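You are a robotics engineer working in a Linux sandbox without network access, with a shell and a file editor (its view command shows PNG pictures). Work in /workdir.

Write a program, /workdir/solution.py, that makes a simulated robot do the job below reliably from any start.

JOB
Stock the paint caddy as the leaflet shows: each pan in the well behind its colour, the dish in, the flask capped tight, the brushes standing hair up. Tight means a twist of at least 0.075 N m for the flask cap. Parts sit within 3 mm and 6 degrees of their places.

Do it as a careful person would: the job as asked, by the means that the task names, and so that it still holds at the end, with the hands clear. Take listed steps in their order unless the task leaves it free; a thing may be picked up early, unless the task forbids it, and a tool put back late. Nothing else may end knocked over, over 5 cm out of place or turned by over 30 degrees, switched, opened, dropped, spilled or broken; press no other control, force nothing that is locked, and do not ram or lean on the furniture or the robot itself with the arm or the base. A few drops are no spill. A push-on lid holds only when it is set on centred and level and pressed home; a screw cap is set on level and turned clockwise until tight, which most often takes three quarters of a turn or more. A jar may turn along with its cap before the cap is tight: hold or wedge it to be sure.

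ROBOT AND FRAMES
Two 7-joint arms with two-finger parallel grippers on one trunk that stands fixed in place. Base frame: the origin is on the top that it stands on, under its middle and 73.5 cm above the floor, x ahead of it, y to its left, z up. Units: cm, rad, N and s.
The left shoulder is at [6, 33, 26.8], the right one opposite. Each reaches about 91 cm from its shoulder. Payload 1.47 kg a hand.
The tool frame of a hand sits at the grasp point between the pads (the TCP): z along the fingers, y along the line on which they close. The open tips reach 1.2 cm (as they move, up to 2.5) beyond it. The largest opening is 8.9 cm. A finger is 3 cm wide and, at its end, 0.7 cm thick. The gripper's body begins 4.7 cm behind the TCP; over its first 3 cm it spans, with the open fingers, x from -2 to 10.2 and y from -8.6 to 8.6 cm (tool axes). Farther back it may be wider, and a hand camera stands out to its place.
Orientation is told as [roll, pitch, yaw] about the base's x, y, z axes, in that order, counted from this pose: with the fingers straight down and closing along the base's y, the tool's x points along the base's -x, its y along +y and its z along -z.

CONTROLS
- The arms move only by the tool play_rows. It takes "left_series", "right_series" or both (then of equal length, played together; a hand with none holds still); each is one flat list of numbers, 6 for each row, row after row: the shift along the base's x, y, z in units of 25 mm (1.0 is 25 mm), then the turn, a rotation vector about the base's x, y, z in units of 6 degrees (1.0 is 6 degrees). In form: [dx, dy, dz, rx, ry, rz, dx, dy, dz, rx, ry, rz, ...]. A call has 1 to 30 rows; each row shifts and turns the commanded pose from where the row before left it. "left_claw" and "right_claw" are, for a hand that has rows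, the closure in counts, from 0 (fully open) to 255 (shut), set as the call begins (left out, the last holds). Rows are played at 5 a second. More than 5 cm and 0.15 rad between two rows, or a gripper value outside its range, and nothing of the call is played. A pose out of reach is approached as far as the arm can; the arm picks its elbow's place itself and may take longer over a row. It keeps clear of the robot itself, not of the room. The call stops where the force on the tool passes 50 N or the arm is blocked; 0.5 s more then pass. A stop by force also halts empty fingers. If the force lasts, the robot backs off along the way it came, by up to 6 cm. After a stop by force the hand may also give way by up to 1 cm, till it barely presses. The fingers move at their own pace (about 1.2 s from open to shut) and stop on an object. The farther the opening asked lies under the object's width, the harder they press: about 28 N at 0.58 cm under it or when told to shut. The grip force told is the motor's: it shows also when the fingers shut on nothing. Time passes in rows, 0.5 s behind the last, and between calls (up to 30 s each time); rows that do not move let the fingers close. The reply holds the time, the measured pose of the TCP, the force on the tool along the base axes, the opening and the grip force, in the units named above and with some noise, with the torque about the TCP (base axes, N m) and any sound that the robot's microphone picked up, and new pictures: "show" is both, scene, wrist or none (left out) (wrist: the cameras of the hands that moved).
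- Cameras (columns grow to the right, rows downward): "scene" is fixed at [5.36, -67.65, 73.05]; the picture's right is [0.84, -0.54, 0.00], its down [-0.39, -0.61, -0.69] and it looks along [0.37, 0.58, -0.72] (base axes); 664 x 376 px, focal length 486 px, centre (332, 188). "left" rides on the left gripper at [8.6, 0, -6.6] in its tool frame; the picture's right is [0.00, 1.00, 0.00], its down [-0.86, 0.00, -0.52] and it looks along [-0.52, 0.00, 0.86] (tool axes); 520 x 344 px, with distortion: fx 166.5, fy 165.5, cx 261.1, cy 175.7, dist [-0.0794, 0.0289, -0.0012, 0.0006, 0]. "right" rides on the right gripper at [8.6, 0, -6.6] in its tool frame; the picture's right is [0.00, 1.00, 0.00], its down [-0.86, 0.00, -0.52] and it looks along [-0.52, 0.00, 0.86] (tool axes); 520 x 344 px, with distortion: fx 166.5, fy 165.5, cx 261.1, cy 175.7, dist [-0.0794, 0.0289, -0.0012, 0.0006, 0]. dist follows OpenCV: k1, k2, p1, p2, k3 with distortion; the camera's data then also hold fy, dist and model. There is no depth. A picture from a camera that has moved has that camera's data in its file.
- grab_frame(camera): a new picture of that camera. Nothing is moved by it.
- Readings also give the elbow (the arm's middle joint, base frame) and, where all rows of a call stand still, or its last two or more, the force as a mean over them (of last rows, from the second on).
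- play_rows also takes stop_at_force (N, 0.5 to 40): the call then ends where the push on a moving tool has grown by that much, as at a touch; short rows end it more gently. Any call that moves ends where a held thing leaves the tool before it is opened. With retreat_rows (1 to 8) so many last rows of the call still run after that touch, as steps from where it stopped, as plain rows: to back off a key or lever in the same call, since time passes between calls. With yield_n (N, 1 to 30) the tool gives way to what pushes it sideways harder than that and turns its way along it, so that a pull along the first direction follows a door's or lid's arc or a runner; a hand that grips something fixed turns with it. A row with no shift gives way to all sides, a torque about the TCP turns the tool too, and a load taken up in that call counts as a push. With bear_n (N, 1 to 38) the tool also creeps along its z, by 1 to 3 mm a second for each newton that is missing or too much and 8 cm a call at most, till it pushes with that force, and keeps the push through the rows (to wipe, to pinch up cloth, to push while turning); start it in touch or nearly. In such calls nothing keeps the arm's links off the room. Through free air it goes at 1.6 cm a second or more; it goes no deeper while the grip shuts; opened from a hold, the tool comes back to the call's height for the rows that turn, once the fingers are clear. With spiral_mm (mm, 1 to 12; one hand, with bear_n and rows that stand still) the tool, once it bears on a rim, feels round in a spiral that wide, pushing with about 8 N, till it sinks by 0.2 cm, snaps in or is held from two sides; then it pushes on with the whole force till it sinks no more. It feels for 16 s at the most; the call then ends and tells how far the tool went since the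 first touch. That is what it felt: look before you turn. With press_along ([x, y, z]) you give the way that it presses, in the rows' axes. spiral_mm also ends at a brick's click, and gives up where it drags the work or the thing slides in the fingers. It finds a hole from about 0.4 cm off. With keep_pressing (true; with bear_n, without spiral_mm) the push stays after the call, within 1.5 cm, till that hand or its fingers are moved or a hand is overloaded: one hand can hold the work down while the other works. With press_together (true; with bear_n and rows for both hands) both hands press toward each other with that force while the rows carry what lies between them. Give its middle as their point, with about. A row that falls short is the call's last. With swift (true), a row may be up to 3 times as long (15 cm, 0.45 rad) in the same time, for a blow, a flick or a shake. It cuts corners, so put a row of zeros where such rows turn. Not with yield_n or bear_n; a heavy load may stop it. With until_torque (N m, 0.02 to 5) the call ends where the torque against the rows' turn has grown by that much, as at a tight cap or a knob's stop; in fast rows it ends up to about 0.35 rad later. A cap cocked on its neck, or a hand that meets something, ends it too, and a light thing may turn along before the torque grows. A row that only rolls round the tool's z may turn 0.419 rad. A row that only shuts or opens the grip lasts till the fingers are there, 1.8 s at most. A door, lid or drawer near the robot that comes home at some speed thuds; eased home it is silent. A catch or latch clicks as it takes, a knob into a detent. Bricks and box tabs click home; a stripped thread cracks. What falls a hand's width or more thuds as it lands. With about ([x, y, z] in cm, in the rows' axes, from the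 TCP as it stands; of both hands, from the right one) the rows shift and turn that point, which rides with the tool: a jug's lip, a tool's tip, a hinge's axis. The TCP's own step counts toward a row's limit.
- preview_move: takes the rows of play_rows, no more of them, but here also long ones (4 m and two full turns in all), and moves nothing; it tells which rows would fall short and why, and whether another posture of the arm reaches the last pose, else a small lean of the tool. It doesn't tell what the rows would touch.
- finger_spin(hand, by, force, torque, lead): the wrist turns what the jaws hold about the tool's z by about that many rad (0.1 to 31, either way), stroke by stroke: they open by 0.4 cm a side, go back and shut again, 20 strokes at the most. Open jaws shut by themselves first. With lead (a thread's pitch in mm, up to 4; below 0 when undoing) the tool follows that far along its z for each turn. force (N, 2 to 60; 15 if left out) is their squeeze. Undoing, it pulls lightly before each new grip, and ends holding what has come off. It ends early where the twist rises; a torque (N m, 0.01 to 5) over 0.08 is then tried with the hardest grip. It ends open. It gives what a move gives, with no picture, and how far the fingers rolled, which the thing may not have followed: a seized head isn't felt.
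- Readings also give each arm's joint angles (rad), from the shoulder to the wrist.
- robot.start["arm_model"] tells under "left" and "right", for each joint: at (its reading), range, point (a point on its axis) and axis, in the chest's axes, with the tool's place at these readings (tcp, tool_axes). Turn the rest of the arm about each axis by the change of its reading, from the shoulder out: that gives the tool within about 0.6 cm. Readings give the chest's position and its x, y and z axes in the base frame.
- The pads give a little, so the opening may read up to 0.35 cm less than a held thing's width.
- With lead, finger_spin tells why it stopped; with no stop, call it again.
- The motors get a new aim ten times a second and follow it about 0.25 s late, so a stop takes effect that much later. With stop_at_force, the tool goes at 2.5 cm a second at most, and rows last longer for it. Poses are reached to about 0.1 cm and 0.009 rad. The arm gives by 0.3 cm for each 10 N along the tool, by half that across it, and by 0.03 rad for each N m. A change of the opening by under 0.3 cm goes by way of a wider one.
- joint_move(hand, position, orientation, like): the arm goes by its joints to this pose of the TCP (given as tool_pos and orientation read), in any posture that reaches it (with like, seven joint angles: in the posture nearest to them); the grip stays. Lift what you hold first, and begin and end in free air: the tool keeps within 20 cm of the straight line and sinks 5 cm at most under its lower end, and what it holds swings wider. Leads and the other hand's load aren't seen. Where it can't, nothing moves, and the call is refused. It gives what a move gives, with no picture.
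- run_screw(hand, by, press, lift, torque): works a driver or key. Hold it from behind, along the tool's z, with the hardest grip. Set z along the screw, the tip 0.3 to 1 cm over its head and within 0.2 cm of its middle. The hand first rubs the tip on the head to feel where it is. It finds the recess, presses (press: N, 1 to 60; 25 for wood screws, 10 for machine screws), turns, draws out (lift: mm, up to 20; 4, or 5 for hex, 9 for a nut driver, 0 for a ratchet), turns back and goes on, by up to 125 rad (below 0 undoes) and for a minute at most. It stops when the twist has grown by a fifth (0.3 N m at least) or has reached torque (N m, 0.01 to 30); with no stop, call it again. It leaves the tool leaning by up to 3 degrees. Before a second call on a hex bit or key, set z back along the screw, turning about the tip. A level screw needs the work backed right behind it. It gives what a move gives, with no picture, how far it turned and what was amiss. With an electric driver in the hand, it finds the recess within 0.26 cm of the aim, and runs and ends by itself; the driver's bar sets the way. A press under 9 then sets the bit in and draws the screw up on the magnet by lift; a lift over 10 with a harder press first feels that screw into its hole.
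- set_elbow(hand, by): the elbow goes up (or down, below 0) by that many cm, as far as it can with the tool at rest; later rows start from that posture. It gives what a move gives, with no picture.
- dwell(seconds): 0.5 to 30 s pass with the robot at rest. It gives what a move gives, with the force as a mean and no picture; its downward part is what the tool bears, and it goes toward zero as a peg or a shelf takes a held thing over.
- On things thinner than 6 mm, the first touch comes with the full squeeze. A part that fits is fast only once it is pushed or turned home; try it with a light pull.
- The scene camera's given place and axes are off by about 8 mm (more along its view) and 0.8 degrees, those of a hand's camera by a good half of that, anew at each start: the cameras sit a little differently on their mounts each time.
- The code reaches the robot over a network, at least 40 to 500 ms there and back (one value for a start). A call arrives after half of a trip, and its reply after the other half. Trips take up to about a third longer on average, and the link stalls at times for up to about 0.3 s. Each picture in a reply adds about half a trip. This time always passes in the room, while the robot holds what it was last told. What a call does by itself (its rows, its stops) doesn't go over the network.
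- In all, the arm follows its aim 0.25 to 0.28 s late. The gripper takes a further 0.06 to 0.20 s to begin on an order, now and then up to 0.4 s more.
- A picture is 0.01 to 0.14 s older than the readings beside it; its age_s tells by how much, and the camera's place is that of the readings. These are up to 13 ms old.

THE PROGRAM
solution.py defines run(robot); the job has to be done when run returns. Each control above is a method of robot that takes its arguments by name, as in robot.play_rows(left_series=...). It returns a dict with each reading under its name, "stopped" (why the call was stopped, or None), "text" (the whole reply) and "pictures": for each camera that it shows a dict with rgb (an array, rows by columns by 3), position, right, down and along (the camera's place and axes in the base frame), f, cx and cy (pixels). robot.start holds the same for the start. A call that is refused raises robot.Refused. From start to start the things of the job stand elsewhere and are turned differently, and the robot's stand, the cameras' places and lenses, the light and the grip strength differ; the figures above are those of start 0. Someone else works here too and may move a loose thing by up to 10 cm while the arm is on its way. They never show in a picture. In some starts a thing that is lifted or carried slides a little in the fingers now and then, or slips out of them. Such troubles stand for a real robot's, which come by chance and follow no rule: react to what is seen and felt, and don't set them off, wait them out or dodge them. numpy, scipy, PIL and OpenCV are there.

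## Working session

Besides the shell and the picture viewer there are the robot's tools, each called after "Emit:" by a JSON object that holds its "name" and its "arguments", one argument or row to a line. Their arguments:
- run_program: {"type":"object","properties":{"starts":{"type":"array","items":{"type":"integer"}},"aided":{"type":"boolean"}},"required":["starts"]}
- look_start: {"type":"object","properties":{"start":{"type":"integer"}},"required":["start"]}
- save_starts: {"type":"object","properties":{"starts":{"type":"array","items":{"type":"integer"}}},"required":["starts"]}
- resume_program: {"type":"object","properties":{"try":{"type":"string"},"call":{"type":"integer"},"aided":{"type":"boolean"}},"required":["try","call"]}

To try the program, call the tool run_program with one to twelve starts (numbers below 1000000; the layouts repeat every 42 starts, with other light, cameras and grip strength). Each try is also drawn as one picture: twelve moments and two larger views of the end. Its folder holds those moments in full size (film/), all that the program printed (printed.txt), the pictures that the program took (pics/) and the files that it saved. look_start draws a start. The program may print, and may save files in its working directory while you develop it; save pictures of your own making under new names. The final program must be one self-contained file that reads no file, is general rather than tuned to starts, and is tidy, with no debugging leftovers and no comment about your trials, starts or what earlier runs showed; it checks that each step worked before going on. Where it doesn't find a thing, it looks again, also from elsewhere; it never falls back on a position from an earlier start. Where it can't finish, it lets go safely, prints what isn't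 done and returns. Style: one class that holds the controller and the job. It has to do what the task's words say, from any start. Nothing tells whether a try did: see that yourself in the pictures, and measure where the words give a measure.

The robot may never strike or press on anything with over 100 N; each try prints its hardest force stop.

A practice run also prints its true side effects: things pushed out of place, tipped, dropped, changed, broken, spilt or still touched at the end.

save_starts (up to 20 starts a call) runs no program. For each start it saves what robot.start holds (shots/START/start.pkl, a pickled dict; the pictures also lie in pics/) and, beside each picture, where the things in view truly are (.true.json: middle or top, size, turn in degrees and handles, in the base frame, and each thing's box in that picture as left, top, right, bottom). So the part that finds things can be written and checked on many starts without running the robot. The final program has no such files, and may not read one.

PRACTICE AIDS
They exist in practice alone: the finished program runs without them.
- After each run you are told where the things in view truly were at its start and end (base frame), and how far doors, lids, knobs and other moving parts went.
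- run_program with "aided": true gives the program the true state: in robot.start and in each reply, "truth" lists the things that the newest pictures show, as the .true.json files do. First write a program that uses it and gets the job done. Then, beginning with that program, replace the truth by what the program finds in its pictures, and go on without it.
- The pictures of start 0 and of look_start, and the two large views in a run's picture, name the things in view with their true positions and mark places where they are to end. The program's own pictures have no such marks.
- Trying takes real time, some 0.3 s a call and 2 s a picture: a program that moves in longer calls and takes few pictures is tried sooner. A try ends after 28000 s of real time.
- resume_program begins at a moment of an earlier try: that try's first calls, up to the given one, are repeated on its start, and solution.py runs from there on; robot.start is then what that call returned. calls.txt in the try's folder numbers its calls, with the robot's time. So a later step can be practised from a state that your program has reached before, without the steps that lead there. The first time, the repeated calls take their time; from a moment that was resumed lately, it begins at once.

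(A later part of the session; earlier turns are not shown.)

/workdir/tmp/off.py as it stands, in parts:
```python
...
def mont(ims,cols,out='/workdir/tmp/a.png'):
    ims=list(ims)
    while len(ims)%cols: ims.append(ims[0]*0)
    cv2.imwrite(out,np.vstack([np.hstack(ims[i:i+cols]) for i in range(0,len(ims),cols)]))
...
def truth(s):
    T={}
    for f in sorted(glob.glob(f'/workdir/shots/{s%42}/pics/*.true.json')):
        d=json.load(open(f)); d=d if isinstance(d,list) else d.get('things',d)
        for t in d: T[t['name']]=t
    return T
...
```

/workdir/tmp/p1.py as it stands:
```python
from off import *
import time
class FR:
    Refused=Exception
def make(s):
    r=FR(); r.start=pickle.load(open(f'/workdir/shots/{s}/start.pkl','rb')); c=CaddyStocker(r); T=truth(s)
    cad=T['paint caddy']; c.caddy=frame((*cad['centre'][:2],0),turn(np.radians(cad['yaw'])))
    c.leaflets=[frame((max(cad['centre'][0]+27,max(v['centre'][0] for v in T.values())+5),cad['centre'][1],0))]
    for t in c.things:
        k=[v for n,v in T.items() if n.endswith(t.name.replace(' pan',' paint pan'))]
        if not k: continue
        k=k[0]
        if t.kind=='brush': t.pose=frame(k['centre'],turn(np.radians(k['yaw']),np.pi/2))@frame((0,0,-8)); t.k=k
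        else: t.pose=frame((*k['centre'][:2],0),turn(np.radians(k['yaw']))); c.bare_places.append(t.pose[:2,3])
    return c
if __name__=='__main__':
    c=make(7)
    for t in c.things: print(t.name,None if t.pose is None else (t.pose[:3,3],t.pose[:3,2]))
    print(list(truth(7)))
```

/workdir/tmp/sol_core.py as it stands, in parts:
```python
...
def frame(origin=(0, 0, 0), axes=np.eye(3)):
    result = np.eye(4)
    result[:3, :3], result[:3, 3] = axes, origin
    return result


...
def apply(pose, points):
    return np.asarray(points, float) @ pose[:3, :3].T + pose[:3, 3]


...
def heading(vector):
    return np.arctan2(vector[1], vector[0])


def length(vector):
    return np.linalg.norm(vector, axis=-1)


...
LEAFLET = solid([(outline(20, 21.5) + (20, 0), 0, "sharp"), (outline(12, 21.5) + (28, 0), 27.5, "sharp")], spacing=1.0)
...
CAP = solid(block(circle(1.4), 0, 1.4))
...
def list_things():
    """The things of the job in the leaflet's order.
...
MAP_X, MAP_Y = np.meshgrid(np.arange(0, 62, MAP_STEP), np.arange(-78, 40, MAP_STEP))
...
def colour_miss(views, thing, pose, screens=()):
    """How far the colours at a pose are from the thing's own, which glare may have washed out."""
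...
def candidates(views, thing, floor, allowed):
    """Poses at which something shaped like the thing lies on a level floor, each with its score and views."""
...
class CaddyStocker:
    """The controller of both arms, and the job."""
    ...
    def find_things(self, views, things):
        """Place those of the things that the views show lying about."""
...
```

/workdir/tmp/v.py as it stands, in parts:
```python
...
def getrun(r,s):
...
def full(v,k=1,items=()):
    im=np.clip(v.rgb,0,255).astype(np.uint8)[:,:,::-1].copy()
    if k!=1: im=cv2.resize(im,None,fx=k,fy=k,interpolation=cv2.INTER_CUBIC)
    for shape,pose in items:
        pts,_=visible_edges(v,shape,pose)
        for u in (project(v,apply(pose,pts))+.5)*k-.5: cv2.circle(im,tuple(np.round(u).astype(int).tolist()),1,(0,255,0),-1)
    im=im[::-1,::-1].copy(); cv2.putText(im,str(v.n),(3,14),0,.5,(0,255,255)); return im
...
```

```bash
cd /workdir; cat src/35_grasp.py src/40_ctrl.py src/50_see.py
```

```text
# ---------------------------------------------------------------- grasps

PITCHES = (0, 0.3, -0.3, 0.5, -0.5, 0.62, 0.75, 0.9, 1.07)
RELEASE_ROOM, STAND_OFF = 0.8, 3.5


def pitch_cost(pitch):
    return abs(pitch) + 1.5 * pitch ** 2


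def closing_lines(thing):
    """The lines along which the jaws can close on a thing as it lies: direction, width, twist and cost.

    A twist is a turn of the jaws against the line, which they take out as they close.
    """
    axes = thing.pose[:3, :3]
    if len(thing.widths) == 2:
        lines = [(side * axes[:, 1], thing.widths[0], 0, 0) for side in (1, -1)]
        extra = 0.0 if thing.widths[0] == thing.widths[1] else 1.0
        lines += [(side * axes[:, 0], thing.widths[1], twist, extra + 3 * abs(twist))
                  for side in (1, -1) for twist in (0, 0.3, -0.3, 0.6, -0.6)[:5 if extra else 3]]
    elif abs(axes[2, 2]) > 0.99:
        lines = [(axes @ turn(yaw)[:, 1], thing.widths[0], 0, 0) for yaw in np.arange(12) * np.pi / 6]
    else:
        lines = [(side * unit(np.cross(UP, axes[:, 2])), thing.widths[0], 0, 0) for side in (1, -1)]
    return [(line, width, twist, cost + 4 * abs(line[2])) for line, width, twist, cost in lines if abs(line[2]) < 0.5]


def list_grasps(thing):
    """Ways to take hold of a thing as it lies. Upright, deep, centred and widely opened ones cost least."""
    grasps, offsets = [], (0, 0.5, -0.5, 1, -1)[:5 if len(thing.widths) == 2 else 3]
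    for (line, width, twist, cost), (rank, anchor) in itertools.product(closing_lines(thing), enumerate(thing.anchors)):
        yaw = heading(line) - np.pi / 2 + twist
        squaring = np.cross(line, turn(yaw)[:, 1])
        squared = nudged(thing.pose, anchor, spin=unit(squaring) * np.arcsin(length(squaring)))
        for pitch, depth, offset in itertools.product(PITCHES, (0.95, 0.55, 0.25, 0, -0.3), offsets):
            lead = np.clip(2.2 * pitch, -1.05, 1.05) + offset
            stance = grasp_stance(apply(thing.pose, anchor) - depth * UP, pitch, yaw, width, lead)
            total = cost + 0.4 * rank + pitch_cost(pitch) + 1.5 * abs(offset) - 1.5 * depth + (depth < 0)
            grasps += [SimpleNamespace(cost=total + extra, stance=stance, squared=squared, anchor=anchor, width=width,
                                       opening=round(width + room + 2.8 * length(squaring), 1))
                       for room, extra in ((1.4, 0), (0.7, 0.4))]
    return grasps


# ---------------------------------------------------------------- the controller and the job

class CaddyStocker:
    """The controller of both arms, and the job."""

    def __init__(self, robot):
        self.robot, self.readings = robot, robot.start
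        chest = frame(robot.start["chest position"], np.transpose(robot.start["chest axes"]))
        self.arms = {hand: SimpleNamespace(
            chest=chest, base=apply(chest, model["point"][0])[:2], side=np.sign(model["axis"][0][2]),
            points=np.array(model["point"]), axes=unit(np.array(model["axis"])), angles=np.array(model["at"]),
            limits=np.array(model["range"]), tool=frame(model["tcp"], np.transpose(model["tool_axes"])),
            mount=np.zeros(6), aim=self.tool(hand), settled=1, load=None, grasp=None, hold=None)
            for hand, model in robot.start["arm_model"].items()}
        self.things, self.caddy, self.leaflets = list_things(), None, []
        self.bare_places, self.failed_stances, self.strains, self.cap_is_tight = [], [], {}, False

    # ------------------------------------------------------------ moving

    def tool(self, hand):
        roll, pitch, yaw = self.readings[hand + "_orientation"]
        return frame(self.readings[hand + "_tool_pos"], turn(yaw, pitch, roll) @ FINGERS_DOWN)

    def opening(self, hand):
        return self.readings[hand + "_gripper_width"]

    def holding(self, hand, width):
        return max(width - 0.45, width / 3) < self.opening(hand) < width + 0.25

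    def stance(self, hand):
        return stance_of(self.arms[hand].aim)

    def polar(self, hand, stance):
        """A stance counted about the arm's base."""
        offset = stance[:2] - self.arms[hand].base
        return np.r_[length(offset), heading(offset), stance[2:4], (stance[4] - heading(offset)) % (2 * np.pi)]

    def from_polar(self, hand, polar):
        radius, bearing, z, pitch, yaw = polar
        return np.r_[self.arms[hand].base + radius * turn(bearing)[:2, 0], z, pitch, bearing + yaw]

    def take_reply(self, hand, reply, aim=None):
        """Note the readings, the commanded pose and a load that has slipped; tells whether the hand is at its aim.

        The commanded pose starts anew at the tool after a call that was cut short.
        """
        self.readings, arm = reply, self.arms[hand]
        tool, whole = self.tool(hand), aim is not None and not reply["stopped"]
        if whole:
            shift, spin = (tool - aim)[:3, 3], spin_of(tool[:3, :3] @ aim[:3, :3].T)
            whole = length(shift) < 0.5 and length(spin) < 0.03
        arm.settled = min(arm.settled + 1, 5) if whole else 1
        arm.aim = nudged(aim, (0, 0, 0), shift / arm.settled, spin / arm.settled) if whole else tool
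        if arm.load and not self.holding(hand, arm.grasp.width):
            arm.load.last_place, arm.load = (arm.load.last_place + tool[:3, 3]) / 2, None
            return False
        if arm.load:
            arm.load.last_place = apply(tool @ arm.hold, arm.load.middle)
        return whole

    def play(self, hand, stances, **options):
        """One call with a row for each stance; tells whether the hand got to the last one."""
        poses = [self.arms[hand].aim] + [tool_frame(stance) for stance in stances]
        rows = [np.r_[(after - before)[:3, 3] / 2.5, np.degrees(spin_of(after[:3, :3] @ before[:3, :3].T)) / 6]
                for before, after in zip(poses, poses[1:])]
        reply = self.robot.play_rows(**{hand + "_series": np.ravel(rows).tolist()}, **options)
        return self.take_reply(hand, reply, None if "bear_n" in options else poses[-1])

    def move(self, hand, stances, step=3.0, **options):
        """Move straight through the stances; tells whether the hand got to the last one."""
        way = subdivide([self.stance(hand), *stances], step, 0.13)
        return all(self.play(hand, way[first:first + 24], **options) for first in range(0, len(way), 24))

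    def grip(self, hand, opening):
        claw = int(np.clip(round((FULL_OPENING - opening) / OPENING_PER_COUNT), 0, 255))
        self.readings = self.robot.play_rows(**{hand + "_series": [0.0] * 12, hand + "_claw": claw})

    def fixtures(self):
        """Shapes and poses of the robot's columns, the leaflets and the caddy, which may be all but touched."""
        return ([(COLUMN, frame((*arm.base, 0))) for arm in self.arms.values()] + [(POLE, frame((2, 0, 0)))]
                + [(LEAFLET, pose) for pose in self.leaflets]
                + ([] if self.caddy is None else [(CADDY, self.caddy @ frame(-0.2 * UP))]))

    def obstacles(self, without=None):
        return self.fixtures() + [(thing.shape, thing.pose) for thing in self.things
                                  if thing.pose is not None and thing is not without]

    def gap(self, shape, pose, without=None):
        """How much room a shape has at a pose."""
        corners = apply(pose, shape.corners)
        gap, low, high = corners[:, 2].min() + 0.2, corners.min(0) - 3, corners.max(0) + 3
        for other, other_pose in self.obstacles(without):
            bounds = apply(other_pose, other.corners)
            if gap > 0 and (bounds.min(0) < high).all() and (low < bounds.max(0)).all():
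                gap = min(gap, gap_between(shape, pose, other, other_pose))
        return gap

    def is_clear(self, hand, poses, room):
        """Whether the hand and its load have that much room at all the poses."""
        arm = self.arms[hand]
        parts = [(hand_shape(round(self.opening(hand), 1)), np.eye(4))] + ([(arm.load.shape, arm.hold)] if arm.load else [])
        return all(self.gap(shape, pose @ hold) > room for pose in poses for shape, hold in parts)

    def way_up(self, hand, stance, height):
        """The way from a stance up to a height and out to where the elbow can stand upright, and that posture."""
        top = raised(stance, max(height - stance[2], 0))
        polar = self.polar(hand, top)
        for radius in np.arange(max(polar[0], 24), max(polar[0], 40) + 1, 2):
            gate = self.from_polar(hand, np.r_[radius, polar[1:]])
            angles, play = upright_posture(self.arms[hand], gate)
            if play > 0.15:
                return [top, gate], angles
        return [top], None

    def swing(self, hand, stance):
        """Go to a stance by the joints, with the elbow upright; tells whether the robot found a way."""
        try:
            reply = self.robot.joint_move(hand=hand, position=stance[:3].tolist(),
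                                          orientation=[0.0, float(stance[3]), float(wrap(stance[4]))],
                                          like=upright_posture(self.arms[hand], stance)[0].tolist())
        except self.robot.Refused:
            return False
        self.arms[hand].settled = 5
        self.take_reply(hand, reply, tool_frame(stance))
        return True

    def travel(self, hand, target, opening=None):
        """Go up as far as need be, across and gently down to the target; tells whether the hand got there."""
        arm, load = self.arms[hand], self.arms[hand].load
        for height in TRANSIT_HEIGHTS[hand] + np.arange(0, 19, 3):
            leaving, _ = self.way_up(hand, self.stance(hand), height)
            arriving, angles = self.way_up(hand, target, height)
            if angles is None:
                return False
            legs = [stance for leg in (leaving, arriving) for stance in subdivide(leg, 2.0, 1.0)]
            self.move(hand, leaving if self.is_clear(hand, map(tool_frame, legs), 0.2) else leaving[:1])
            if arm.load is not load:
                return False
            if opening is not None and abs(opening - self.opening(hand)) > 0.15:
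                self.grip(hand, opening)
            now = np.array(self.readings[hand + "_joint angles"])
            arc = [arm_chain(arm, now + share * (angles - now))[0] for share in np.linspace(0.1, 0.9, 13)]
            if self.is_clear(hand, map(tool_frame, legs), 0.2) and self.is_clear(hand, arc, 1.5):
                break
        if not self.swing(hand, arriving[-1]):
            _, bearing, _, _, yaw = (self.polar(hand, self.stance(hand)) + self.polar(hand, target)) / 2
            self.move(hand, self.way_up(hand, self.stance(hand), 24)[0])
            if not (self.swing(hand, self.from_polar(hand, (36, bearing, 26, 0, yaw))) and arm.load is load
                    and self.swing(hand, self.way_up(hand, target, 24)[0][-1])):
                return False
        if arm.load is not load or self.readings["stopped"]:
            return False
        way = [self.stance(hand), np.r_[target[:2], self.stance(hand)[2], target[3:]], target]
        return all(length((end - start)[:3]) < 0.2 or self.move(hand, [end], stop_at_force=10)
                   for start, end in zip(way, way[1:]))

    def park(self, hand):
        target = self.from_polar(hand, PARKS[hand])
        if length((self.stance(hand) - target)[:3]) > 2:
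            self.travel(hand, target, FULL_OPENING)

    def make_way(self, hand):
        """Park the hand that is not this one."""
        self.park(HANDS[1 - HANDS.index(hand)])

    # ------------------------------------------------------------ seeing

    def look(self, hand):
        picture = self.robot.grab_frame(camera=hand)["pictures"][hand]
        return make_view(picture, self.arms[hand].mount, self.opening(hand))

    def look_from(self, hand, polars):
        """Views from these stances, or from higher up and nearer to the arm where there is no room."""
        self.make_way(hand)
        arm, views = self.arms[hand], []
        for radius, bearing, z, pitch, yaw in polars:
            for step in range(8):
                stance = self.from_polar(hand, (max(radius - 2 * step, min(radius, 30)), bearing, z + 2 * step, pitch, yaw))
                if self.elbow_room(hand, stance) > 3 and self.gap(hand_shape(8.9), tool_frame(stance)) > 2:
                    break
            self.travel(hand, stance, None if arm.load else FULL_OPENING)
            views.append(self.look(hand))
        return views

    def look_around(self, hand, point):
        """Views of a point on the table from four sides, at two slants."""
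        radius, bearing = self.polar(hand, np.r_[point[:3], 0, 0])[:2]
        polars = []
        for outward, across, z, pitch, yaw in ROUND_VIEWS:
            reach = np.clip(radius + outward, 28, 52)
            polars.append((reach, bearing + across / reach, z, pitch, yaw))
        return self.look_from(hand, polars)

    def screens(self, without=None):
        """The hulls of the caddy and of the things, which may hide one another."""
        return placed_hulls(CADDY, self.caddy) + [
            hull for thing in self.things if thing.pose is not None and thing is not without
            for hull in placed_hulls(thing.shape, thing.pose)]

    def move_caddy(self, pose):
        for thing in self.things:
            if thing.done:
                thing.pose = pose @ inverse(self.caddy) @ thing.pose
        self.caddy = pose

    def find_caddy(self, hand, calibrate=False):
        """Fit the caddy, and if asked the hand's camera, to the caddy's marks; returns the views, if they agree."""
        arm = self.arms[hand]
        for attempt in range(4):
            views = self.look_around(hand, self.caddy[:3, 3])
            for guess in (lambda: self.caddy, lambda: spot_caddy(views)):
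                caddy, mount = guess(), np.zeros(6) if calibrate else None
                for reach in (1.3, 0.6, 0.3):
                    caddy, mount, agreeing = fit_caddy(views, caddy, reach, mount)
                if agreeing >= (24 if calibrate else 10):
                    self.move_caddy(caddy)
                    arm.mount = mount if calibrate else arm.mount
                    return views
            self.move_caddy(spot_caddy(views + (self.look_from(hand, SURVEYS[hand]) if attempt else [])))
        return []

    def track_caddy(self, view, load=()):
        """Follow the caddy by its marks; tells whether it is still about where it was."""
        screens = [*self.screens(), *load]
        for reach in (0.4, 1.2):
            caddy, _, agreeing = fit_caddy([view], self.caddy, reach, screens=screens)
            if agreeing >= 3:
                self.move_caddy(caddy)
                return True
        return shape_score([view], CADDY, self.caddy, screens[1:]) > 0.25

    def find_things(self, views, things):
        """Place those of the things that the views show lying about."""
        ground, allowed = np.dstack([MAP_X, MAP_Y, 0 * MAP_X + 0.5]), np.ones(MAP_X.shape, bool)
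        for shape, pose in self.fixtures():
            (normals, offsets), = placed_hulls(shape, pose)
            allowed &= (ground @ normals.T - offsets).max(2) > 0
        for _, group in itertools.groupby(things, lambda thing: id(thing.shape)):
            group = list(group)
            found = identify(views, group, REST_HEIGHT if group[0].kind == "brush" else 0, allowed, self.caddy)
            for thing in group:
                thing.pose = found.get(thing.name)
                if thing.pose is not None and thing.kind != "brush":
                    self.bare_places.append(thing.pose[:2, 3])

    def survey(self):
        """Find the caddy, calibrate both cameras on it and find the rest; tells whether the caddy was found."""
        views = self.look_from("right", SURVEYS["right"])
        self.caddy = spot_caddy(views)
        close = self.find_caddy("right", calibrate=True)
        if not close:
            return False
        for view in views:
            remount(view, self.arms["right"].mount)
        views += close
        self.leaflets = find_leaflets(views)
        close = self.find_caddy("left", calibrate=True)
        if close:
            views += close + self.look_from("left", SURVEYS["left"])
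            self.leaflets = find_leaflets(views)
        self.find_things(views, self.things)
        return True

    def search(self, thing, attempt):
        """Look over the table again for all that is not stocked yet."""
        views = self.look_from("right", SURVEYS["right"])
        self.find_things(views, [other for other in self.things if not other.done and other.kind != "brush"])

    def find_again(self, view, thing, pose):
        """The thing's pose in a view from close by, or None if it is not about where it should be."""
        screens, steps = self.screens(thing), np.arange(-0.6, 0.7, 0.1)
        shifts = np.array([(x, y, 0) for x in steps for y in steps])
        pose = refine([view], thing, scan_shape([view], thing.shape, [pose], shifts, screens, toll=0.05), screens)
        shown = shape_score([view], thing.shape, pose, screens) > 0.2 and colour_miss([view], thing, pose, screens) < 0.5
        return pose if shown else None

    def shows_seated(self, views, thing):
        """Whether the views show a thing sitting in its seat."""
        screens, seat = self.screens(thing), self.caddy @ thing.seat
        pose = refine(views, thing, seat, screens, rise=0.15, lean=0.05)
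        return shape_score(views, thing.shape, pose, screens) > 0.3 and distance(thing.shape, pose, seat) < 0.4
```

```bash
cd /workdir; cat src/60_plan.py src/70_handle.py src/99_run.py; cat tmp/rec.py tmp/dbg.py tmp/main.py
```

```text
    # ------------------------------------------------------------ planning

    def elbow_room(self, hand, stance):
        """How far a stance keeps out of the zone around the other arm's base."""
        return min(length(stance[:2] - arm.base) for other, arm in self.arms.items() if other != hand) - 22

    def strain(self, hand, stance, opening, without=None):
        """A cost for standing there with cramped fingers and joints; infinite if it will not do."""
        pose = tool_frame(stance)
        key = (hand, opening, without is None, *np.round(pose[:3], 2).ravel())
        if key not in self.strains:
            self.strains[key], room = np.inf, self.elbow_room(hand, stance)
            failed = any(other == hand and length((stance - bad)[:3]) < 1.5 and length(wrap((stance - bad)[3:])) < 0.1
                         for other, bad in self.failed_stances)
            gap = -1 if failed or room < 0 else self.gap(hand_shape(opening), pose, without)
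            play = upright_posture(self.arms[hand], stance)[1] if gap > 0.25 else -1
            if play > -0.02 and self.way_up(hand, stance, TRANSIT_HEIGHTS[hand])[1] is not None:
                self.strains[key] = (1.5 * max(0.7 - gap, 0) + 15 * max(0.12 - play, 0) + 0.5 * max(4 - room, 0)
                                     + 0.03 * (self.polar(hand, stance)[4] - np.pi) ** 2)
        return self.strains[key]

    def free_place(self, thing):
        """The place on the table, among those where things stood, with the most room for a hand."""
        area = cv2.convexHull(np.float32(self.bare_places or [self.caddy[:2, 3]]))
        places = [np.array([x, y]) for x in np.arange(16, 46, 1.5) for y in np.arange(-70, 20, 1.5)
                  if cv2.pointPolygonTest(area, (x, y), True) > -1.5]
        edges = np.vstack([apply(pose, shape.points)[:, :2] for shape, pose in self.obstacles(thing)])

        def merit(place):
            radius = length(place - self.arms["right"].base)
            on_caddy = (abs(apply(inverse(self.caddy), np.r_[place, 0])[:2]) < CADDY.corners.max(0)[:2]).all()
            return min(length(edges - place).min(), 9) - 0.5 * max(26 - radius, 0) - 0.02 * radius - 99 * on_caddy

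        return max(places, key=merit)

    def goals(self, thing, grasp, place):
        """Poses that a held thing can be given, with costs: in its seat, or else at a place on the table.

        There it may stand upright or lie on its side, which is half the way up from its head.
        """
        if place is None:
            seat = self.caddy @ thing.seat @ frame(UP * THREAD_LENGTH * (thing.kind == "cap"))
            return [(0, seat @ frame(axes=turn(yaw))) for yaw in np.arange(thing.turns) * 2 * np.pi / thing.turns]
        goals, line = [], tool_frame(grasp.stance)[:3, 1] @ grasp.squared[:3, :3]
        for quarter, yaw in itertools.product((0, 1, -1), np.arange(12) * np.pi / 6):
            goal = frame(axes=turn(yaw) @ spun(quarter * np.pi / 2 * line))
            shift = np.r_[place - apply(goal, thing.middle)[:2], -apply(goal, thing.shape.corners)[:, 2].min()]
            if bool(quarter) == (thing.kind == "brush") or (quarter and grasp.squared[2, 2] < -0.5):
                goals.append((3.0 * abs(quarter), frame(shift) @ goal))
        return goals

    def best_setting(self, hand, thing, grasp, hold, place):
        """The cost, the goal and the stance with which a held thing is best set down, or None."""
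        ways, opening = [], round(grasp.width + RELEASE_ROOM, 1)
        for cost, goal in self.goals(thing, grasp, place):
            stance = stance_of(goal @ inverse(hold))
            if not (0.6 if place is None and thing.kind == "brush" else -0.7) < stance[3] < 1.45:
                continue
            fall = max(0.15 - apply(tool_frame(stance), hand_shape(opening).corners)[:, 2].min(), 0)
            if fall < 0.8 and (place is None or self.gap(thing.shape, frame(UP) @ goal, thing) > 1):
                stance, goal = raised(stance, fall), frame(fall * UP) @ goal
                cost += pitch_cost(stance[3]) + 3 * fall + self.strain(hand, stance, opening, thing)
                ways += [(cost, goal, stance)] if np.isfinite(cost) else []
        return min(ways, key=lambda way: way[0], default=None)

    def plan(self, thing):
        """The best hand and grasp to bring a thing to its seat or else to a free place, and that place; or None."""
        self.strains = {}
        handy = "left" if thing.kind == "brush" else "right"
        ways = [(grasp.cost + 3 * (hand != handy), hand, grasp) for grasp in list_grasps(thing) for hand in HANDS]
        ways.sort(key=lambda way: way[0])
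        best, free = (np.inf, None), self.free_place(thing)
        staged = thing.pose[2, 2] > 0.9 and length(thing.pose[:2, 3] - free) < 2
        for place, detour in ((None, 0), (free, 6))[:1 if staged else 2]:
            for cost, hand, grasp in ways:
                if cost + detour > best[0] - (3 if thing.kind == "brush" and not detour else 1):
                    break
                cost += detour + self.strain(hand, grasp.stance, grasp.opening)
                if cost < best[0] - 0.5:
                    hold = inverse(tool_frame(grasp.stance)) @ grasp.squared
                    setting = self.best_setting(hand, thing, grasp, hold, place)
                    if setting and cost + setting[0] < best[0]:
                        best = (cost + setting[0], (hand, grasp, place))
        return best[1]

    # ------------------------------------------------------------ handling

    def back_off(self, hand):
        self.move(hand, [backed(self.stance(hand), STAND_OFF)])

    def pick(self, hand, thing, grasp):
        """Look at the thing from close by, then take hold of it and lift it; tells whether it is held."""
        arm = self.arms[hand]
        self.make_way(hand)
        if not self.travel(hand, backed(grasp.stance, STAND_OFF), grasp.opening):
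            self.failed_stances.append((hand, grasp.stance))
            return False
        before, thing.last_place = thing.pose, apply(thing.pose, thing.middle)
        thing.pose = self.find_again(self.look(hand), thing, before)
        if thing.pose is None:
            return False
        change = thing.pose @ inverse(before)
        stance = stance_of(change @ tool_frame(grasp.stance))
        self.move(hand, [backed(stance, STAND_OFF - 1), stance], stop_at_force=6)
        there = length(self.tool(hand)[:3, 3] - stance[:3]) < 0.3
        if there:
            self.grip(hand, 0)
        if not there or not self.holding(hand, grasp.width):
            self.failed_stances.append((hand, grasp.stance))
            self.grip(hand, grasp.opening)
            self.back_off(hand)
            return False
        if thing.kind == "cap" and thing.last_place[2] > thing.seat[2, 3]:
            self.take_reply(hand, self.robot.finger_spin(hand=hand, by=-30.0, lead=-THREAD_PITCH_MM))
            stance = self.stance(hand)
        short = apply(inverse(self.tool(hand)), stance[:3]) * (1, 0, 1)
        hold = frame(short) @ inverse(tool_frame(grasp.stance)) @ grasp.squared
        arm.hold = fit_hold(self.look(hand), thing, hold, grasp.anchor, sideways=True)
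        arm.load, arm.grasp, thing.pose = thing, grasp, None
        return True

    def lower(self, hand, stance, sink):
        """Lower the load to a stance through a rim that is sink above it; where it stops short, press and feel."""
        self.move(hand, [raised(stance, sink + 0.5)], stop_at_force=10)
        if self.arms[hand].load:
            self.move(hand, [raised(stance, -0.6)], step=0.25, stop_at_force=3)
        for feeling in ({}, {"spiral_mm": 4}):
            if sink and self.arms[hand].load and self.tool(hand)[2, 3] > stance[2] + 0.3:
                self.play(hand, [self.stance(hand)] * 2, bear_n=8, press_along=[0, 0, -1], **feeling)
        return bool(self.arms[hand].load) and self.tool(hand)[2, 3] < stance[2] + max(0.4, sink / 2)

    def put(self, hand, place):
        """Bring the load into its seat, or to a place on the table, and keep hold of it; tells whether it is there."""
        arm, thing = self.arms[hand], self.arms[hand].load
        sink = thing.sink if place is None else 0.0
        for _ in range(4):
            self.strains = {}
            setting = arm.load and self.best_setting(hand, thing, arm.grasp, arm.hold, place)
            if not setting:
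                return False
            _, goal, stance = setting
            goal, hover = inverse(self.caddy) @ goal, raised(stance, sink + 1.5)
            near = length((hover - self.stance(hand))[:2]) < 1.5 and length(wrap((hover - self.stance(hand))[3:])) < 0.2
            if not (self.move(hand, [hover]) if near else self.travel(hand, hover)):
                self.failed_stances += [(hand, stance)] if arm.load else []
                continue
            view = self.look(hand)
            arm.hold = fit_hold(view, thing, arm.hold, arm.grasp.anchor, sideways=False)
            if place is None and not self.track_caddy(view, placed_hulls(thing.shape, view.tool @ arm.hold)):
                self.find_caddy(hand)
            elif self.lower(hand, stance_of(self.caddy @ goal @ inverse(arm.hold)), sink):
                return True
            elif arm.load:
                self.move(hand, [raised(self.stance(hand), hover[2] - self.stance(hand)[2])])
        return False

    def let_go(self, hand):
        """Ease the jaws, so that the load settles between them, then open them."""
        arm = self.arms[hand]
        thing, arm.load = arm.load, None
        thing.pose = self.tool(hand) @ arm.hold
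        if thing.kind == "brush":
            self.grip(hand, self.opening(hand) + 0.32)
        self.grip(hand, arm.grasp.width + RELEASE_ROOM)

    def tighten(self, hand, cap):
        """Screw the cap down until a fresh grip finds it tight at once; tells whether it does."""
        anchor = apply(self.caddy @ cap.seat, cap.middle)
        grip = grasp_stance(anchor + (THREAD_LENGTH - 0.4) * UP, 0, self.stance(hand)[4], cap.widths[0], 0)
        self.move(hand, [grip], stop_at_force=5)
        for _ in range(4):
            reply = self.robot.finger_spin(hand=hand, by=24.0, torque=CAP_TORQUE, lead=THREAD_PITCH_MM)
            self.take_reply(hand, reply)
            if "torque" in (reply["stopped"] or "") and abs(reply["fingers rolled"]) < 0.3:
                return True
        return False

    def deliver(self, hand, place):
        """Set the load down, in its seat if that can be done, and check it there."""
        arm, thing = self.arms[hand], self.arms[hand].load
        seated = place is None and self.put(hand, None)
        if not seated and arm.load and not self.put(hand, self.free_place(thing)) and arm.load:
            self.move(hand, [raised(self.stance(hand), -self.stance(hand)[2])], stop_at_force=3)
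        if not arm.load:
            return
        self.let_go(hand)
        if seated and thing.kind == "cap":
            self.cap_is_tight = self.tighten(hand, thing)
        self.back_off(hand)
        if seated:
            view = self.look(hand)
            self.track_caddy(view)
            thing.done = self.shows_seated([view], thing) or True
            thing.pose = self.caddy @ thing.seat

    def stock(self, thing):
        """Bring one thing to its seat, trying again after what goes wrong on the way."""
        self.failed_stances, searches = [], 0
        for _ in range(12):
            if thing.pose is None and searches < 3:
                self.search(thing, searches)
                searches = searches + 1 if thing.pose is None else 0
            elif thing.done or thing.pose is None:
                return
            else:
                way = self.plan(thing)
                if way is None:
                    return
                hand, grasp, place = way
                if self.pick(hand, thing, grasp):
                    self.deliver(hand, place)

    def work(self):
        if self.survey():
            for thing in self.things:
                self.stock(thing)
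        for hand in HANDS:
            self.park(hand)
        for thing in self.things:
            if not thing.done:
                print(f"Not done: the {thing.name} is not in its place.")


def run(robot):
    CaddyStocker(robot).work()

class _Rec:
    """development only: records every call"""
    def __init__(s,r):
        import pickle; s.pk=pickle; s.n=0; s.truth=None; s.refused=None; s.last=None
        s.r=r; s.start=r.start; s.Refused=r.Refused; s.f=open('log.pkl','wb'); s.pk.dump(('start',{},r.start),s.f)
    def __getattr__(s,n):
        def call(**k):
            s.refused=None
            try: o=getattr(s.r,n)(**k)
            except s.Refused as e: s.refused=str(e); print('   REFUSED',n,e); raise
            s.n+=1; s.last=(n,k); s.pk.dump((n,k,o),s.f); s.f.flush()
            if o.get('sound') or 'microphone' in o.get('text','') or 'heard' in o.get('text',''): print('   SOUND',s.n,[l for l in o['text'].split('\n') if 'sound' in l or 'heard' in l or 'microph' in l])
            if o.get('stopped') and not any(w in o['stopped'] for w in ('as much as was asked','sank and bears','twist at the wrist')): print('   STOP',s.n,n,o['stopped'])
            if n=='grab_frame': s.truth=o.get('truth')
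            return o
        return call


def instrument(robot,c):
    import pickle,traceback,time
    np.set_printoptions(suppress=True,precision=2,linewidth=250)
    ev=open('ev.pkl','wb'); last={}
    def P(*a): print('[%d %.0fs]'%(robot.n,c.readings['t']),*a)
    def pp(p): return None if p is None else (p[:3,3],round(float(np.degrees(heading(p[:,0]))),1),'tilt',round(float(np.degrees(lean_of(p))),1))
    def tr(name):
        T=robot.truth or []; key=name.replace(' pan',' paint pan')
        return [(t['centre'],t['yaw'],t['tilt']) for t in T if t['name'].endswith(key)]
    def hook(name,fn):
        if not hasattr(c,name): return
        old=getattr(c,name)
        def new(*a,**k):
            t=time.process_time(); r=old(*a,**k); last['dt']=time.process_time()-t
            try: fn(r,*a,**k)
            except Exception: traceback.print_exc()
            return r
        setattr(c,name,new)
    def dump(*a): pickle.dump((robot.n,)+a,ev); ev.flush()
    def state(): dump('state',c.caddy,c.leaflets,{t.name:(t.pose,t.done,t.last_place) for t in c.things})
    hook('find_caddy',lambda r,h,**k:(P('CADDY',h,k,len(r),pp(c.caddy),c.arms[h].mount.round(3).tolist()),dump('calib',h,c.caddy,c.arms[h].mount)))
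    hook('survey',lambda r:(P('found; missing',[t.name for t in c.things if t.pose is None],'leaflets',[pp(p)[:2] for p in c.leaflets]),dump('things',{t.name:t.pose for t in c.things},c.leaflets)))
    hook('search',lambda r,t,*a:(P('SEARCH',t.name,a,'last',t.last_place,'->',None if t.pose is None else (apply(t.pose,t.middle),pp(t.pose)[1:]),t.done,tr(t.name),'dt %.1f'%last['dt']),state()))
    hook('plan',lambda r,t,*a,**k:P('PLAN',t.name,None if r is None else (r[0],c.polar(r[0],r[1].stance),r[1].width,r[1].opening,'' if r[2] is None else ('STAGE',r[2])),'dt %.1f'%last['dt']))
    hook('travel',lambda r,h,t,*a:None if r else P('  travel FAILED',h,t,c.stance(h),c.readings['stopped'],robot.refused))
    def fa(r,v,t,p0):
        p=p0 if r is None else r; sc=c.screens(t)
        P('  again',t.name,'ok' if r is not None else 'LOST',apply(p,t.middle),'d',(p-p0)[:2,3],'sc %.2f miss %.2f'%(shape_score([v],t.shape,p,sc),colour_miss([v],t,p,sc)),tr(t.name)); dump('again',t.name,p0,r)
    hook('find_again',fa)
    hook('pick',lambda r,h,t,g:None if r else P('  pick FAILED w',c.opening(h),c.tool(h)[:3,3],c.readings['stopped']))
    g=globals(); old_fit=g['fit_hold']
    def mh(v,t,h0,anchor,sideways):
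        r=old_fit(v,t,h0,anchor,sideways); ac=np.cross(v.tool[:3,1],UP); pt=t.middle*(t.kind!='brush')
        d=apply(v.tool@r,pt)-apply(v.tool@h0,pt); a=spin_of(r[:3,:3]@h0[:3,:3].T)[1]; T=tr(t.name)
        e=(T[0][0]-apply(v.tool@r,t.middle)) if T else None
        P('  hold','A' if sideways else 'B',np.array([d@ac,d[2]]),'%.1f deg'%np.degrees(a),'sc %.2f'%shape_score([v],t.shape,v.tool@r),'' if e is None else ('true-est',np.array([e@ac,e@v.tool[:3,1],e[2]]),T[0][2])); dump('hold',t.name,h0,r,sideways)
        return r
    g['fit_hold']=mh
    hook('track_caddy',lambda r,*a:(P('  caddy',r,pp(c.caddy)[:2]) if not r or length((c.caddy-last.get('cad',c.caddy))[:2,3])>.08 else None,last.update(cad=c.caddy)))
    hook('lower',lambda r,h,s,d:P('  lower',r,'err',c.tool(h)[:3,3]-s[:3],'pitch %.2f'%s[3],'SPIRAL' if 'spiral_mm' in robot.last[1] else 'press' if 'bear_n' in robot.last[1] else '',(c.readings['stopped'] or '')[32:70]))
    hook('put',lambda r,h,*a:None if r else P('  put FAILED w',c.opening(h),c.readings['stopped']))
    def mp(r,v,t):
        seat=c.caddy@t.seat; sc=c.screens(t); p=refine(v,t,seat,sc,rise=.15,lean=.05)
        P('  placed',t.name,r,len(v),'off %.2f'%distance(t.shape,p,seat),'lean %.1f'%np.degrees(lean_of(p)),'sc %.2f'%shape_score(v,t.shape,p,sc),'seat',apply(seat,t.middle),tr(t.name)); dump('placed',t.name,seat,p); state()
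    hook('shows_seated',mp)
    hook('tighten',lambda r,h,t:P('  tighten',r,c.readings['stopped'],c.readings.get('fingers rolled'),c.readings.get('strokes'),c.tool(h)[:3,3]))
    return P,tr,hook,dump,state


def run(robot):
    import traceback
    robot=_Rec(robot); c=CaddyStocker(robot); P,*_=instrument(robot,c)
    try: c.work()
    except Exception: traceback.print_exc(); P('CRASH')
    print(('.'*99+'\n')*16); P('END', 'done',sum(t.done for t in c.things))
```

```bash
cd /workdir; cat tmp/off.py tmp/v.py tmp/q22.py tmp/p2.py; ls runs runs/016* | head -50; ls shots | wc -l
```

```text
import sys,pickle,glob,json; sys.path.insert(0,'/workdir/tmp')
from sol_core import *
np.set_printoptions(suppress=True,precision=3,linewidth=200)
def load(run):
    f=open(glob.glob(f'/workdir/runs/{run}*')[0]+'/log.pkl','rb'); L=[]
    while True:
        try: L.append(pickle.load(f))
        except Exception: return L
def views_of(L,mounts=None):
    V=[]; rd=L[0][2]
    for i,(n,k,o) in enumerate(L):
        if 'left_tool_pos' in o: rd=o
        if n=='grab_frame':
            h=k['camera']; v=make_view(o['pictures'][h],np.zeros(6) if mounts is None else mounts[h],rd[h+'_gripper_width']); v.hand=h; v.n=i; v.truth=o.get('truth'); v.w=rd[h+'_gripper_width']; V.append(v)
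    return V
def crop(v,P,items=(),size=(90,70),k=5,gain=None):
    c=project(v,np.array(P,float)); c=np.round(c)
    im=cv2.getRectSubPix(v.rgb,size,tuple(c)); im=cv2.resize(im,None,fx=k,fy=k,interpolation=cv2.INTER_CUBIC)
    im=np.clip(im*(gain or 1),0,255).astype(np.uint8)[:,:,::-1].copy()
    for shape,pose in items:
        pts,_=visible_edges(v,shape,pose)
        for u in (project(v,apply(pose,pts))-c+(np.array(size)-1)/2+.5)*k-.5: cv2.circle(im,tuple(np.round(u).astype(int).tolist()),1,(0,255,0),-1)
    im=im[::-1,::-1].copy(); cv2.putText(im,str(v.n),(3,14),0,.5,(0,255,255)); return im
def mont(ims,cols,out='/workdir/tmp/a.png'):
    ims=list(ims)
    while len(ims)%cols: ims.append(ims[0]*0)
    cv2.imwrite(out,np.vstack([np.hstack(ims[i:i+cols]) for i in range(0,len(ims),cols)]))
def sc(items,mk):
    t=[]
    for v,pose in items:
        p,n=visible_edges(v,mk,pose); a,b=edge_strength(v,project(v,apply(pose,p)),n); t.append(a/(a+.15))
    return np.concatenate(t).mean()
def fitd(groups,mk,d0,s=.05,n=900,z=0):
    "groups: [(views,(x,y,yaw))]"
    k=len(groups)*3
    def poses(x): return [frame((x[3*i],x[3*i+1],z),turn(x[3*i+2])) for i in range(len(groups))]
    def f(x): return -sc([(v,P) for (vs,_),P in zip(groups,poses(x)) for v in vs],mk(*x[k:]))
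    x=np.r_[np.concatenate([g[1] for g in groups]),d0]; best=f(x); rng=np.random.default_rng(0)
    for it in range(n):
        y=x.copy(); i=rng.integers(len(x),size=2); y[i]+=rng.normal(size=2)*s*(1-it/n/1.1)*np.where((i%3==2)&(i<k),.3,1); v=f(y)
        if v<best: best,x=v,y
    print(x,best); return mk(*x[k:]),poses(x)
def truth(s):
    T={}
    for f in sorted(glob.glob(f'/workdir/shots/{s%42}/pics/*.true.json')):
        d=json.load(open(f)); d=d if isinstance(d,list) else d.get('things',d)
        for t in d: T[t['name']]=t
    return T
def loadrun(r,s):
    d=f'/workdir/runs/{r}_start{s}'; L=load(f'{r}_start{s}/'[:-1]+'') if 0 else None
    f=open(d+'/log.pkl','rb'); L=[]
    while True:
        try: L.append(pickle.load(f))
        except Exception: break
    return L,d
import sys; sys.path.insert(0,'/workdir/tmp')
from off import *
def getrun(r,s):
    L,d=loadrun(r,s); E=[]
    f=open(d+'/ev.pkl','rb')
    while True:
        try: E.append(pickle.load(f))
        except Exception: break
    mounts={'left':np.zeros(6),'right':np.zeros(6)}
    for e in E:
        if e[1]=='calib': mounts[e[2]]=e[4]
    return L,E,views_of(L,mounts),mounts
def full(v,k=1,items=()):
    im=np.clip(v.rgb,0,255).astype(np.uint8)[:,:,::-1].copy()
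    if k!=1: im=cv2.resize(im,None,fx=k,fy=k,interpolation=cv2.INTER_CUBIC)
    for shape,pose in items:
        pts,_=visible_edges(v,shape,pose)
        for u in (project(v,apply(pose,pts))+.5)*k-.5: cv2.circle(im,tuple(np.round(u).astype(int).tolist()),1,(0,255,0),-1)
    im=im[::-1,::-1].copy(); cv2.putText(im,str(v.n),(3,14),0,.5,(0,255,255)); return im
def texts(L,a,b):
    for i in range(a,b+1):
        n,k,o=L[i]; kk={x:(y if not isinstance(y,list) or len(y)<8 else len(y)//6) for x,y in k.items()}
        h='left' if any('left' in str(x) for x in list(k.keys())+[k.get('hand',''),k.get('camera','')]) else 'right'
        print(i,n,kk,*( [o['t'],o[h+'_tool_pos'],'F',o[h+'_wrist_force'],'M',o[h+'_moment'],'w',o[h+'_gripper_width'],o[h+'_grip_force'],o['stopped'],o.get('sound','')] if h+'_tool_pos' in o else []))
if __name__=='__main__':
    r,s=sys.argv[1],sys.argv[2]; L,E,V,m=getrun(r,s)
    a,b=map(int,sys.argv[3:5]); texts(L,a,b)
    ims=[full(v) for v in V if a<=v.n<=b]
    if ims: mont(ims,min(3,len(ims)))
from v import *
L,E,V,m=getrun('016','57'); T={t.name:t for t in list_things()}; t=T['cap']
vs=[v for v in V if v.n<=68]; p=frame((45.74,7.19,0)); near=nearest_views(vs,p[:3,3])
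print([(v.n,v.hand,round(length(v.pose[:3,3]-p[:3,3]))) for v in near])
q=refine(near,t,p); print(q[:3,3],shape_score(near,t.shape,q),colour_miss(near,t,q))
for pose,score,nr in candidates(vs,t,0,np.ones(MAP_X.shape,bool)): print(pose[:3,3],score,colour_miss(nr,t,pose))
print([e[3] for e in E if e[1]=='things'])
mont([crop(v,p[:3,3],[],size=(120,90),k=3) for v in near],4)
from p1 import *
def sim(s,verbose=False):
    c=make(s); red=c.things[-1]
    if red.pose is not None:
        for t,d,r in ((c.things[-3],3.5,.2),(c.things[-2],-3.5,.1)):
            side=unit(np.cross(UP,red.pose[:3,2])); t.pose=frame(red.pose[:3,2]*0+side*d+UP*r)@red.pose
    out=[]; t0=time.time()
    for t in c.things:
        if t.pose is None: 
            if t.kind!='cap': out.append(t.name+' unknown')
            t.pose=c.caddy@t.seat; continue
        for k in range(3):
            t1=time.time(); w=c.plan(t)
            if w is None: out.append('!!!! %s NO PLAN r=%.1f'%(t.name,length(t.pose[:2,3]-c.arms['right'].base))); break
            h,g,place=w; hold=inverse(tool_frame(g.stance))@g.squared; cost,goal,st=c.best_setting(h,t,g,hold,place)
            p0=upright_posture(c.arms[h],g.stance)[1]; p1=upright_posture(c.arms[h],st)[1]
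            dep=apply(t.pose,g.anchor)[2]-apply(tool_frame(g.stance),hand_shape(round(g.width,1)).corners)[:,2].min()
            if verbose or place is not None or min(p0,p1)<.08 or (t.kind!='brush' and (abs(g.stance[3])>.55 or h=='left' or g.width==2)) or (t.kind=='brush' and (h=='right' or g.stance[3]!=-.5)) or time.time()-t1>4:
                out.append('%s %s%s r%.1f>%.1f p%.2f>%.2f w%.1f o%.1f d%.2f play %.2f %.2f %.0fs'%(t.name,h[0],'' if place is None else ' STAGE',c.polar(h,g.stance)[0],c.polar(h,st)[0],g.stance[3],st[3],g.width,g.opening,dep,p0,p1,time.time()-t1))
            t.pose=goal
            if place is None: t.pose=c.caddy@t.seat; break
    print(s,'%.0fs'%(time.time()-t0),*out,sep='\n    ',flush=True)
if __name__=='__main__':
    a=sys.argv[1:]; v=a[0]=='v'
    for s in a[v:]: sim(int(s),v)
runs:
002_start1
005_start0
006_start0
007_start5
008_start5
009_start5
010_start0
011_start12
011_start19
011_start2
011_start23
011_start27
011_start5
012_start2
013_start2
014_start2
015_start0
015_start12
015_start19
015_start23
015_start5
015_start7
016_start43
016_start47
016_start54
016_start57
016_start67
016_start74
017_start57

runs/016_start43:
calls.txt
ev.pkl
film
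film.png
log.pkl
pics
printed.txt
solution.py

runs/016_start47:
calls.txt
ev.pkl
film
film.png
log.pkl
pics
printed.txt
solution.py
42
```

```bash
cd /workdir/tmp; cat src_v2/../../src/[0-8]*.py > sol_core.py; cat > q23.py <<'E'
from v import *
L,E,V,m=getrun('016','57'); T={t.name:t for t in list_things()}; t=T['cap']
e=[e for e in E if e[1]=='things'][0]; leaf=e[3]
for p in leaf: print(p[:3,3],np.degrees(heading(p[:,0])), apply(p,[(0,21.5,0),(0,-21.5,0)]))
print({k:v['centre'] for k,v in truth(57).items() if 'leaf' in k or 'caddy' in k}, [ (k,v) for k,v in truth(57).items() if 'leaf' in k])
vs=[v for v in V if v.n<=68]
ims=[full(v,1,[(LEAFLET,p) for p in leaf]+[(CAP,frame((45.74,7.19,0)))]) for v in vs[-4:]+vs[5:7]]
mont(ims,3)
E
python3 q23.py
```

```text
[ 51.25 -11.25   0.  ] 1.5000000000000002 [[ 50.687  10.243   0.   ]
 [ 51.813 -32.743   0.   ]]
{'paint caddy': [23.8, -4.6, 1.4]} []
```

View /workdir/tmp/a.png

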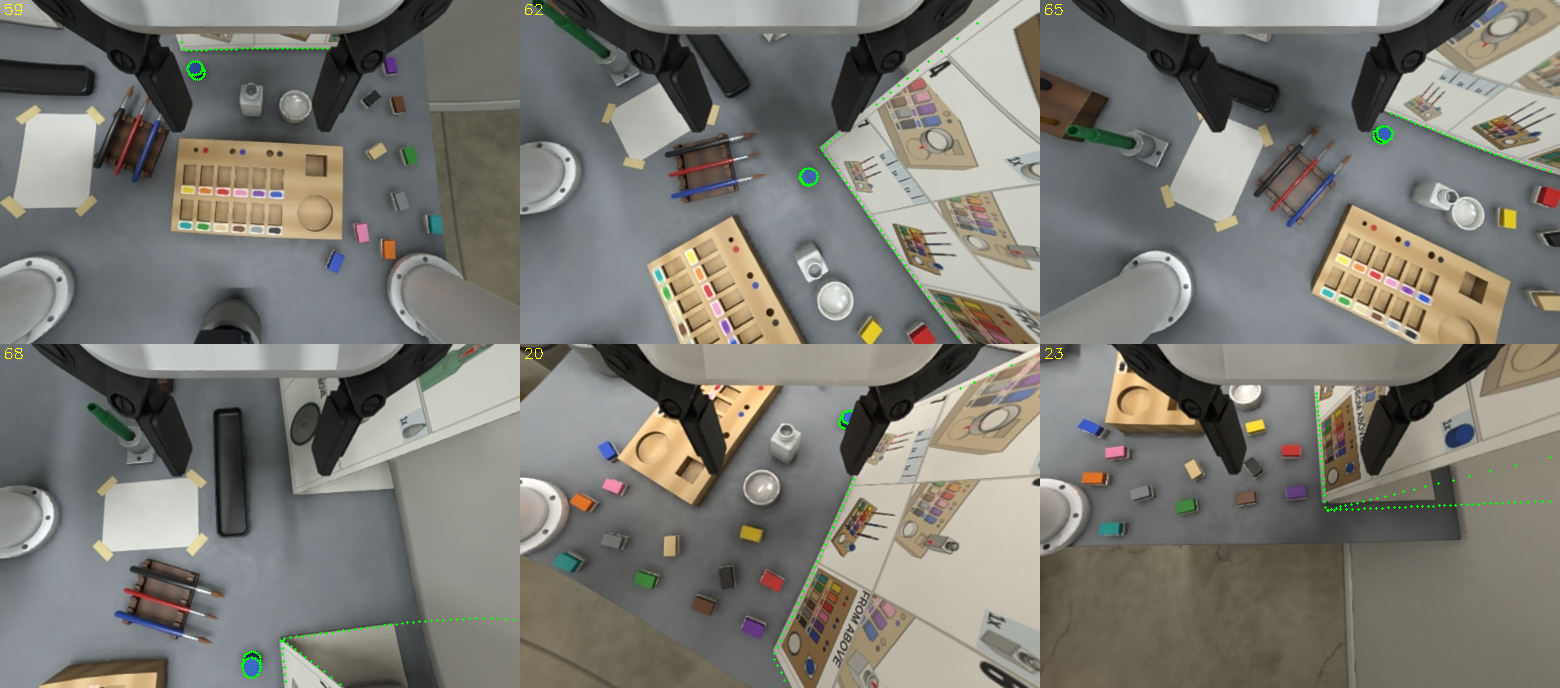

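```bash
cd /workdir/tmp; grep -n "found; missing\|SEARCH\|cap" ../runs/016_start57/printed.txt | head -20; cat > q24.py <<'E'
from v import *
L,E,V,m=getrun('016','57')
class R: start=L[0][2]
c=CaddyStocker(R); e=[e for e in E if e[1]=='things'][0]; print(e[0]); c.leaflets=e[3]; c.caddy=[e for e in E if e[1]=='calib'][1][3]
print(e[2]['cap'])
vs=[v for v in V if v.n<=e[0]]
cap=[t for t in c.things if t.name=='cap']
c.find_things(vs,cap); print(cap[0].pose)
for pose,score,nr in candidates(vs,cap[0],0,np.ones(MAP_X.shape,bool)): print(pose[:3,3],score,colour_miss(nr,cap[0],pose), length(pose[:2,3]-c.caddy[:2,3]))
E
python3 q24.py
```

```text
3:[68 98s] found; missing [] leaflets [(array([ 51.25, -11.25,   0.  ]), 1.5)]
136:[470 871s] SEARCH flask (0,) last [38.59 -3.38  7.15] -> (array([38.75, -3.35,  3.09]), (-4.8, 'tilt', 0.0)) False [([38.7, -3.3, 3.1], -95.0, 0)] dt 3.3
144:[514 952s] SEARCH cap (0,) last None -> None False [] dt 2.4
145:[538 981s] SEARCH cap (1,) last None -> None False [] dt 2.6
146:[562 1008s] SEARCH cap (2,) last None -> (array([45.83,  7.17,  0.7 ]), (1.2, 'tilt', 0.0)) False [] dt 2.6
147:[562 1008s] PLAN cap ('right', array([56.58,  0.79,  2.62,  0.  ,  6.04]), 2.85, np.float64(4.3), '') dt 0.3
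148:[570 1029s]   again cap ok [45.74  7.19  0.7 ] d [-0.09  0.02] sc 0.53 miss 0.32 []
153:[584 1128s]   placed cap True 1 off 0.14 lean 0.5 sc 0.56 seat [ 27.08 -13.9    7.  ] []
68
[[ 0.999 -0.053 -0.    45.772]
 [ 0.053  0.999 -0.     7.151]
 [ 0.     0.     1.    -0.   ]
 [ 0.     0.     0.     1.   ]]
[[ 0.999 -0.053 -0.    45.772]
 [ 0.053  0.999 -0.     7.151]
 [ 0.     0.     1.    -0.   ]
 [ 0.     0.     0.     1.   ]]
[45.772  7.151 -0.   ] 0.6132550774360203 0.06778897517847253 24.901015585116454
[ 40.219 -18.28    0.   ] 0.2529273487024124 2.4110570406830782 21.393582275865633
[ 13.326 -26.297   0.   ] 0.23162927988392695 2.1413530516882826 24.12388228133654
[ 17.237 -34.853  -0.   ] 0.213533826416538 0.5204006162887397 30.99070773924023
```

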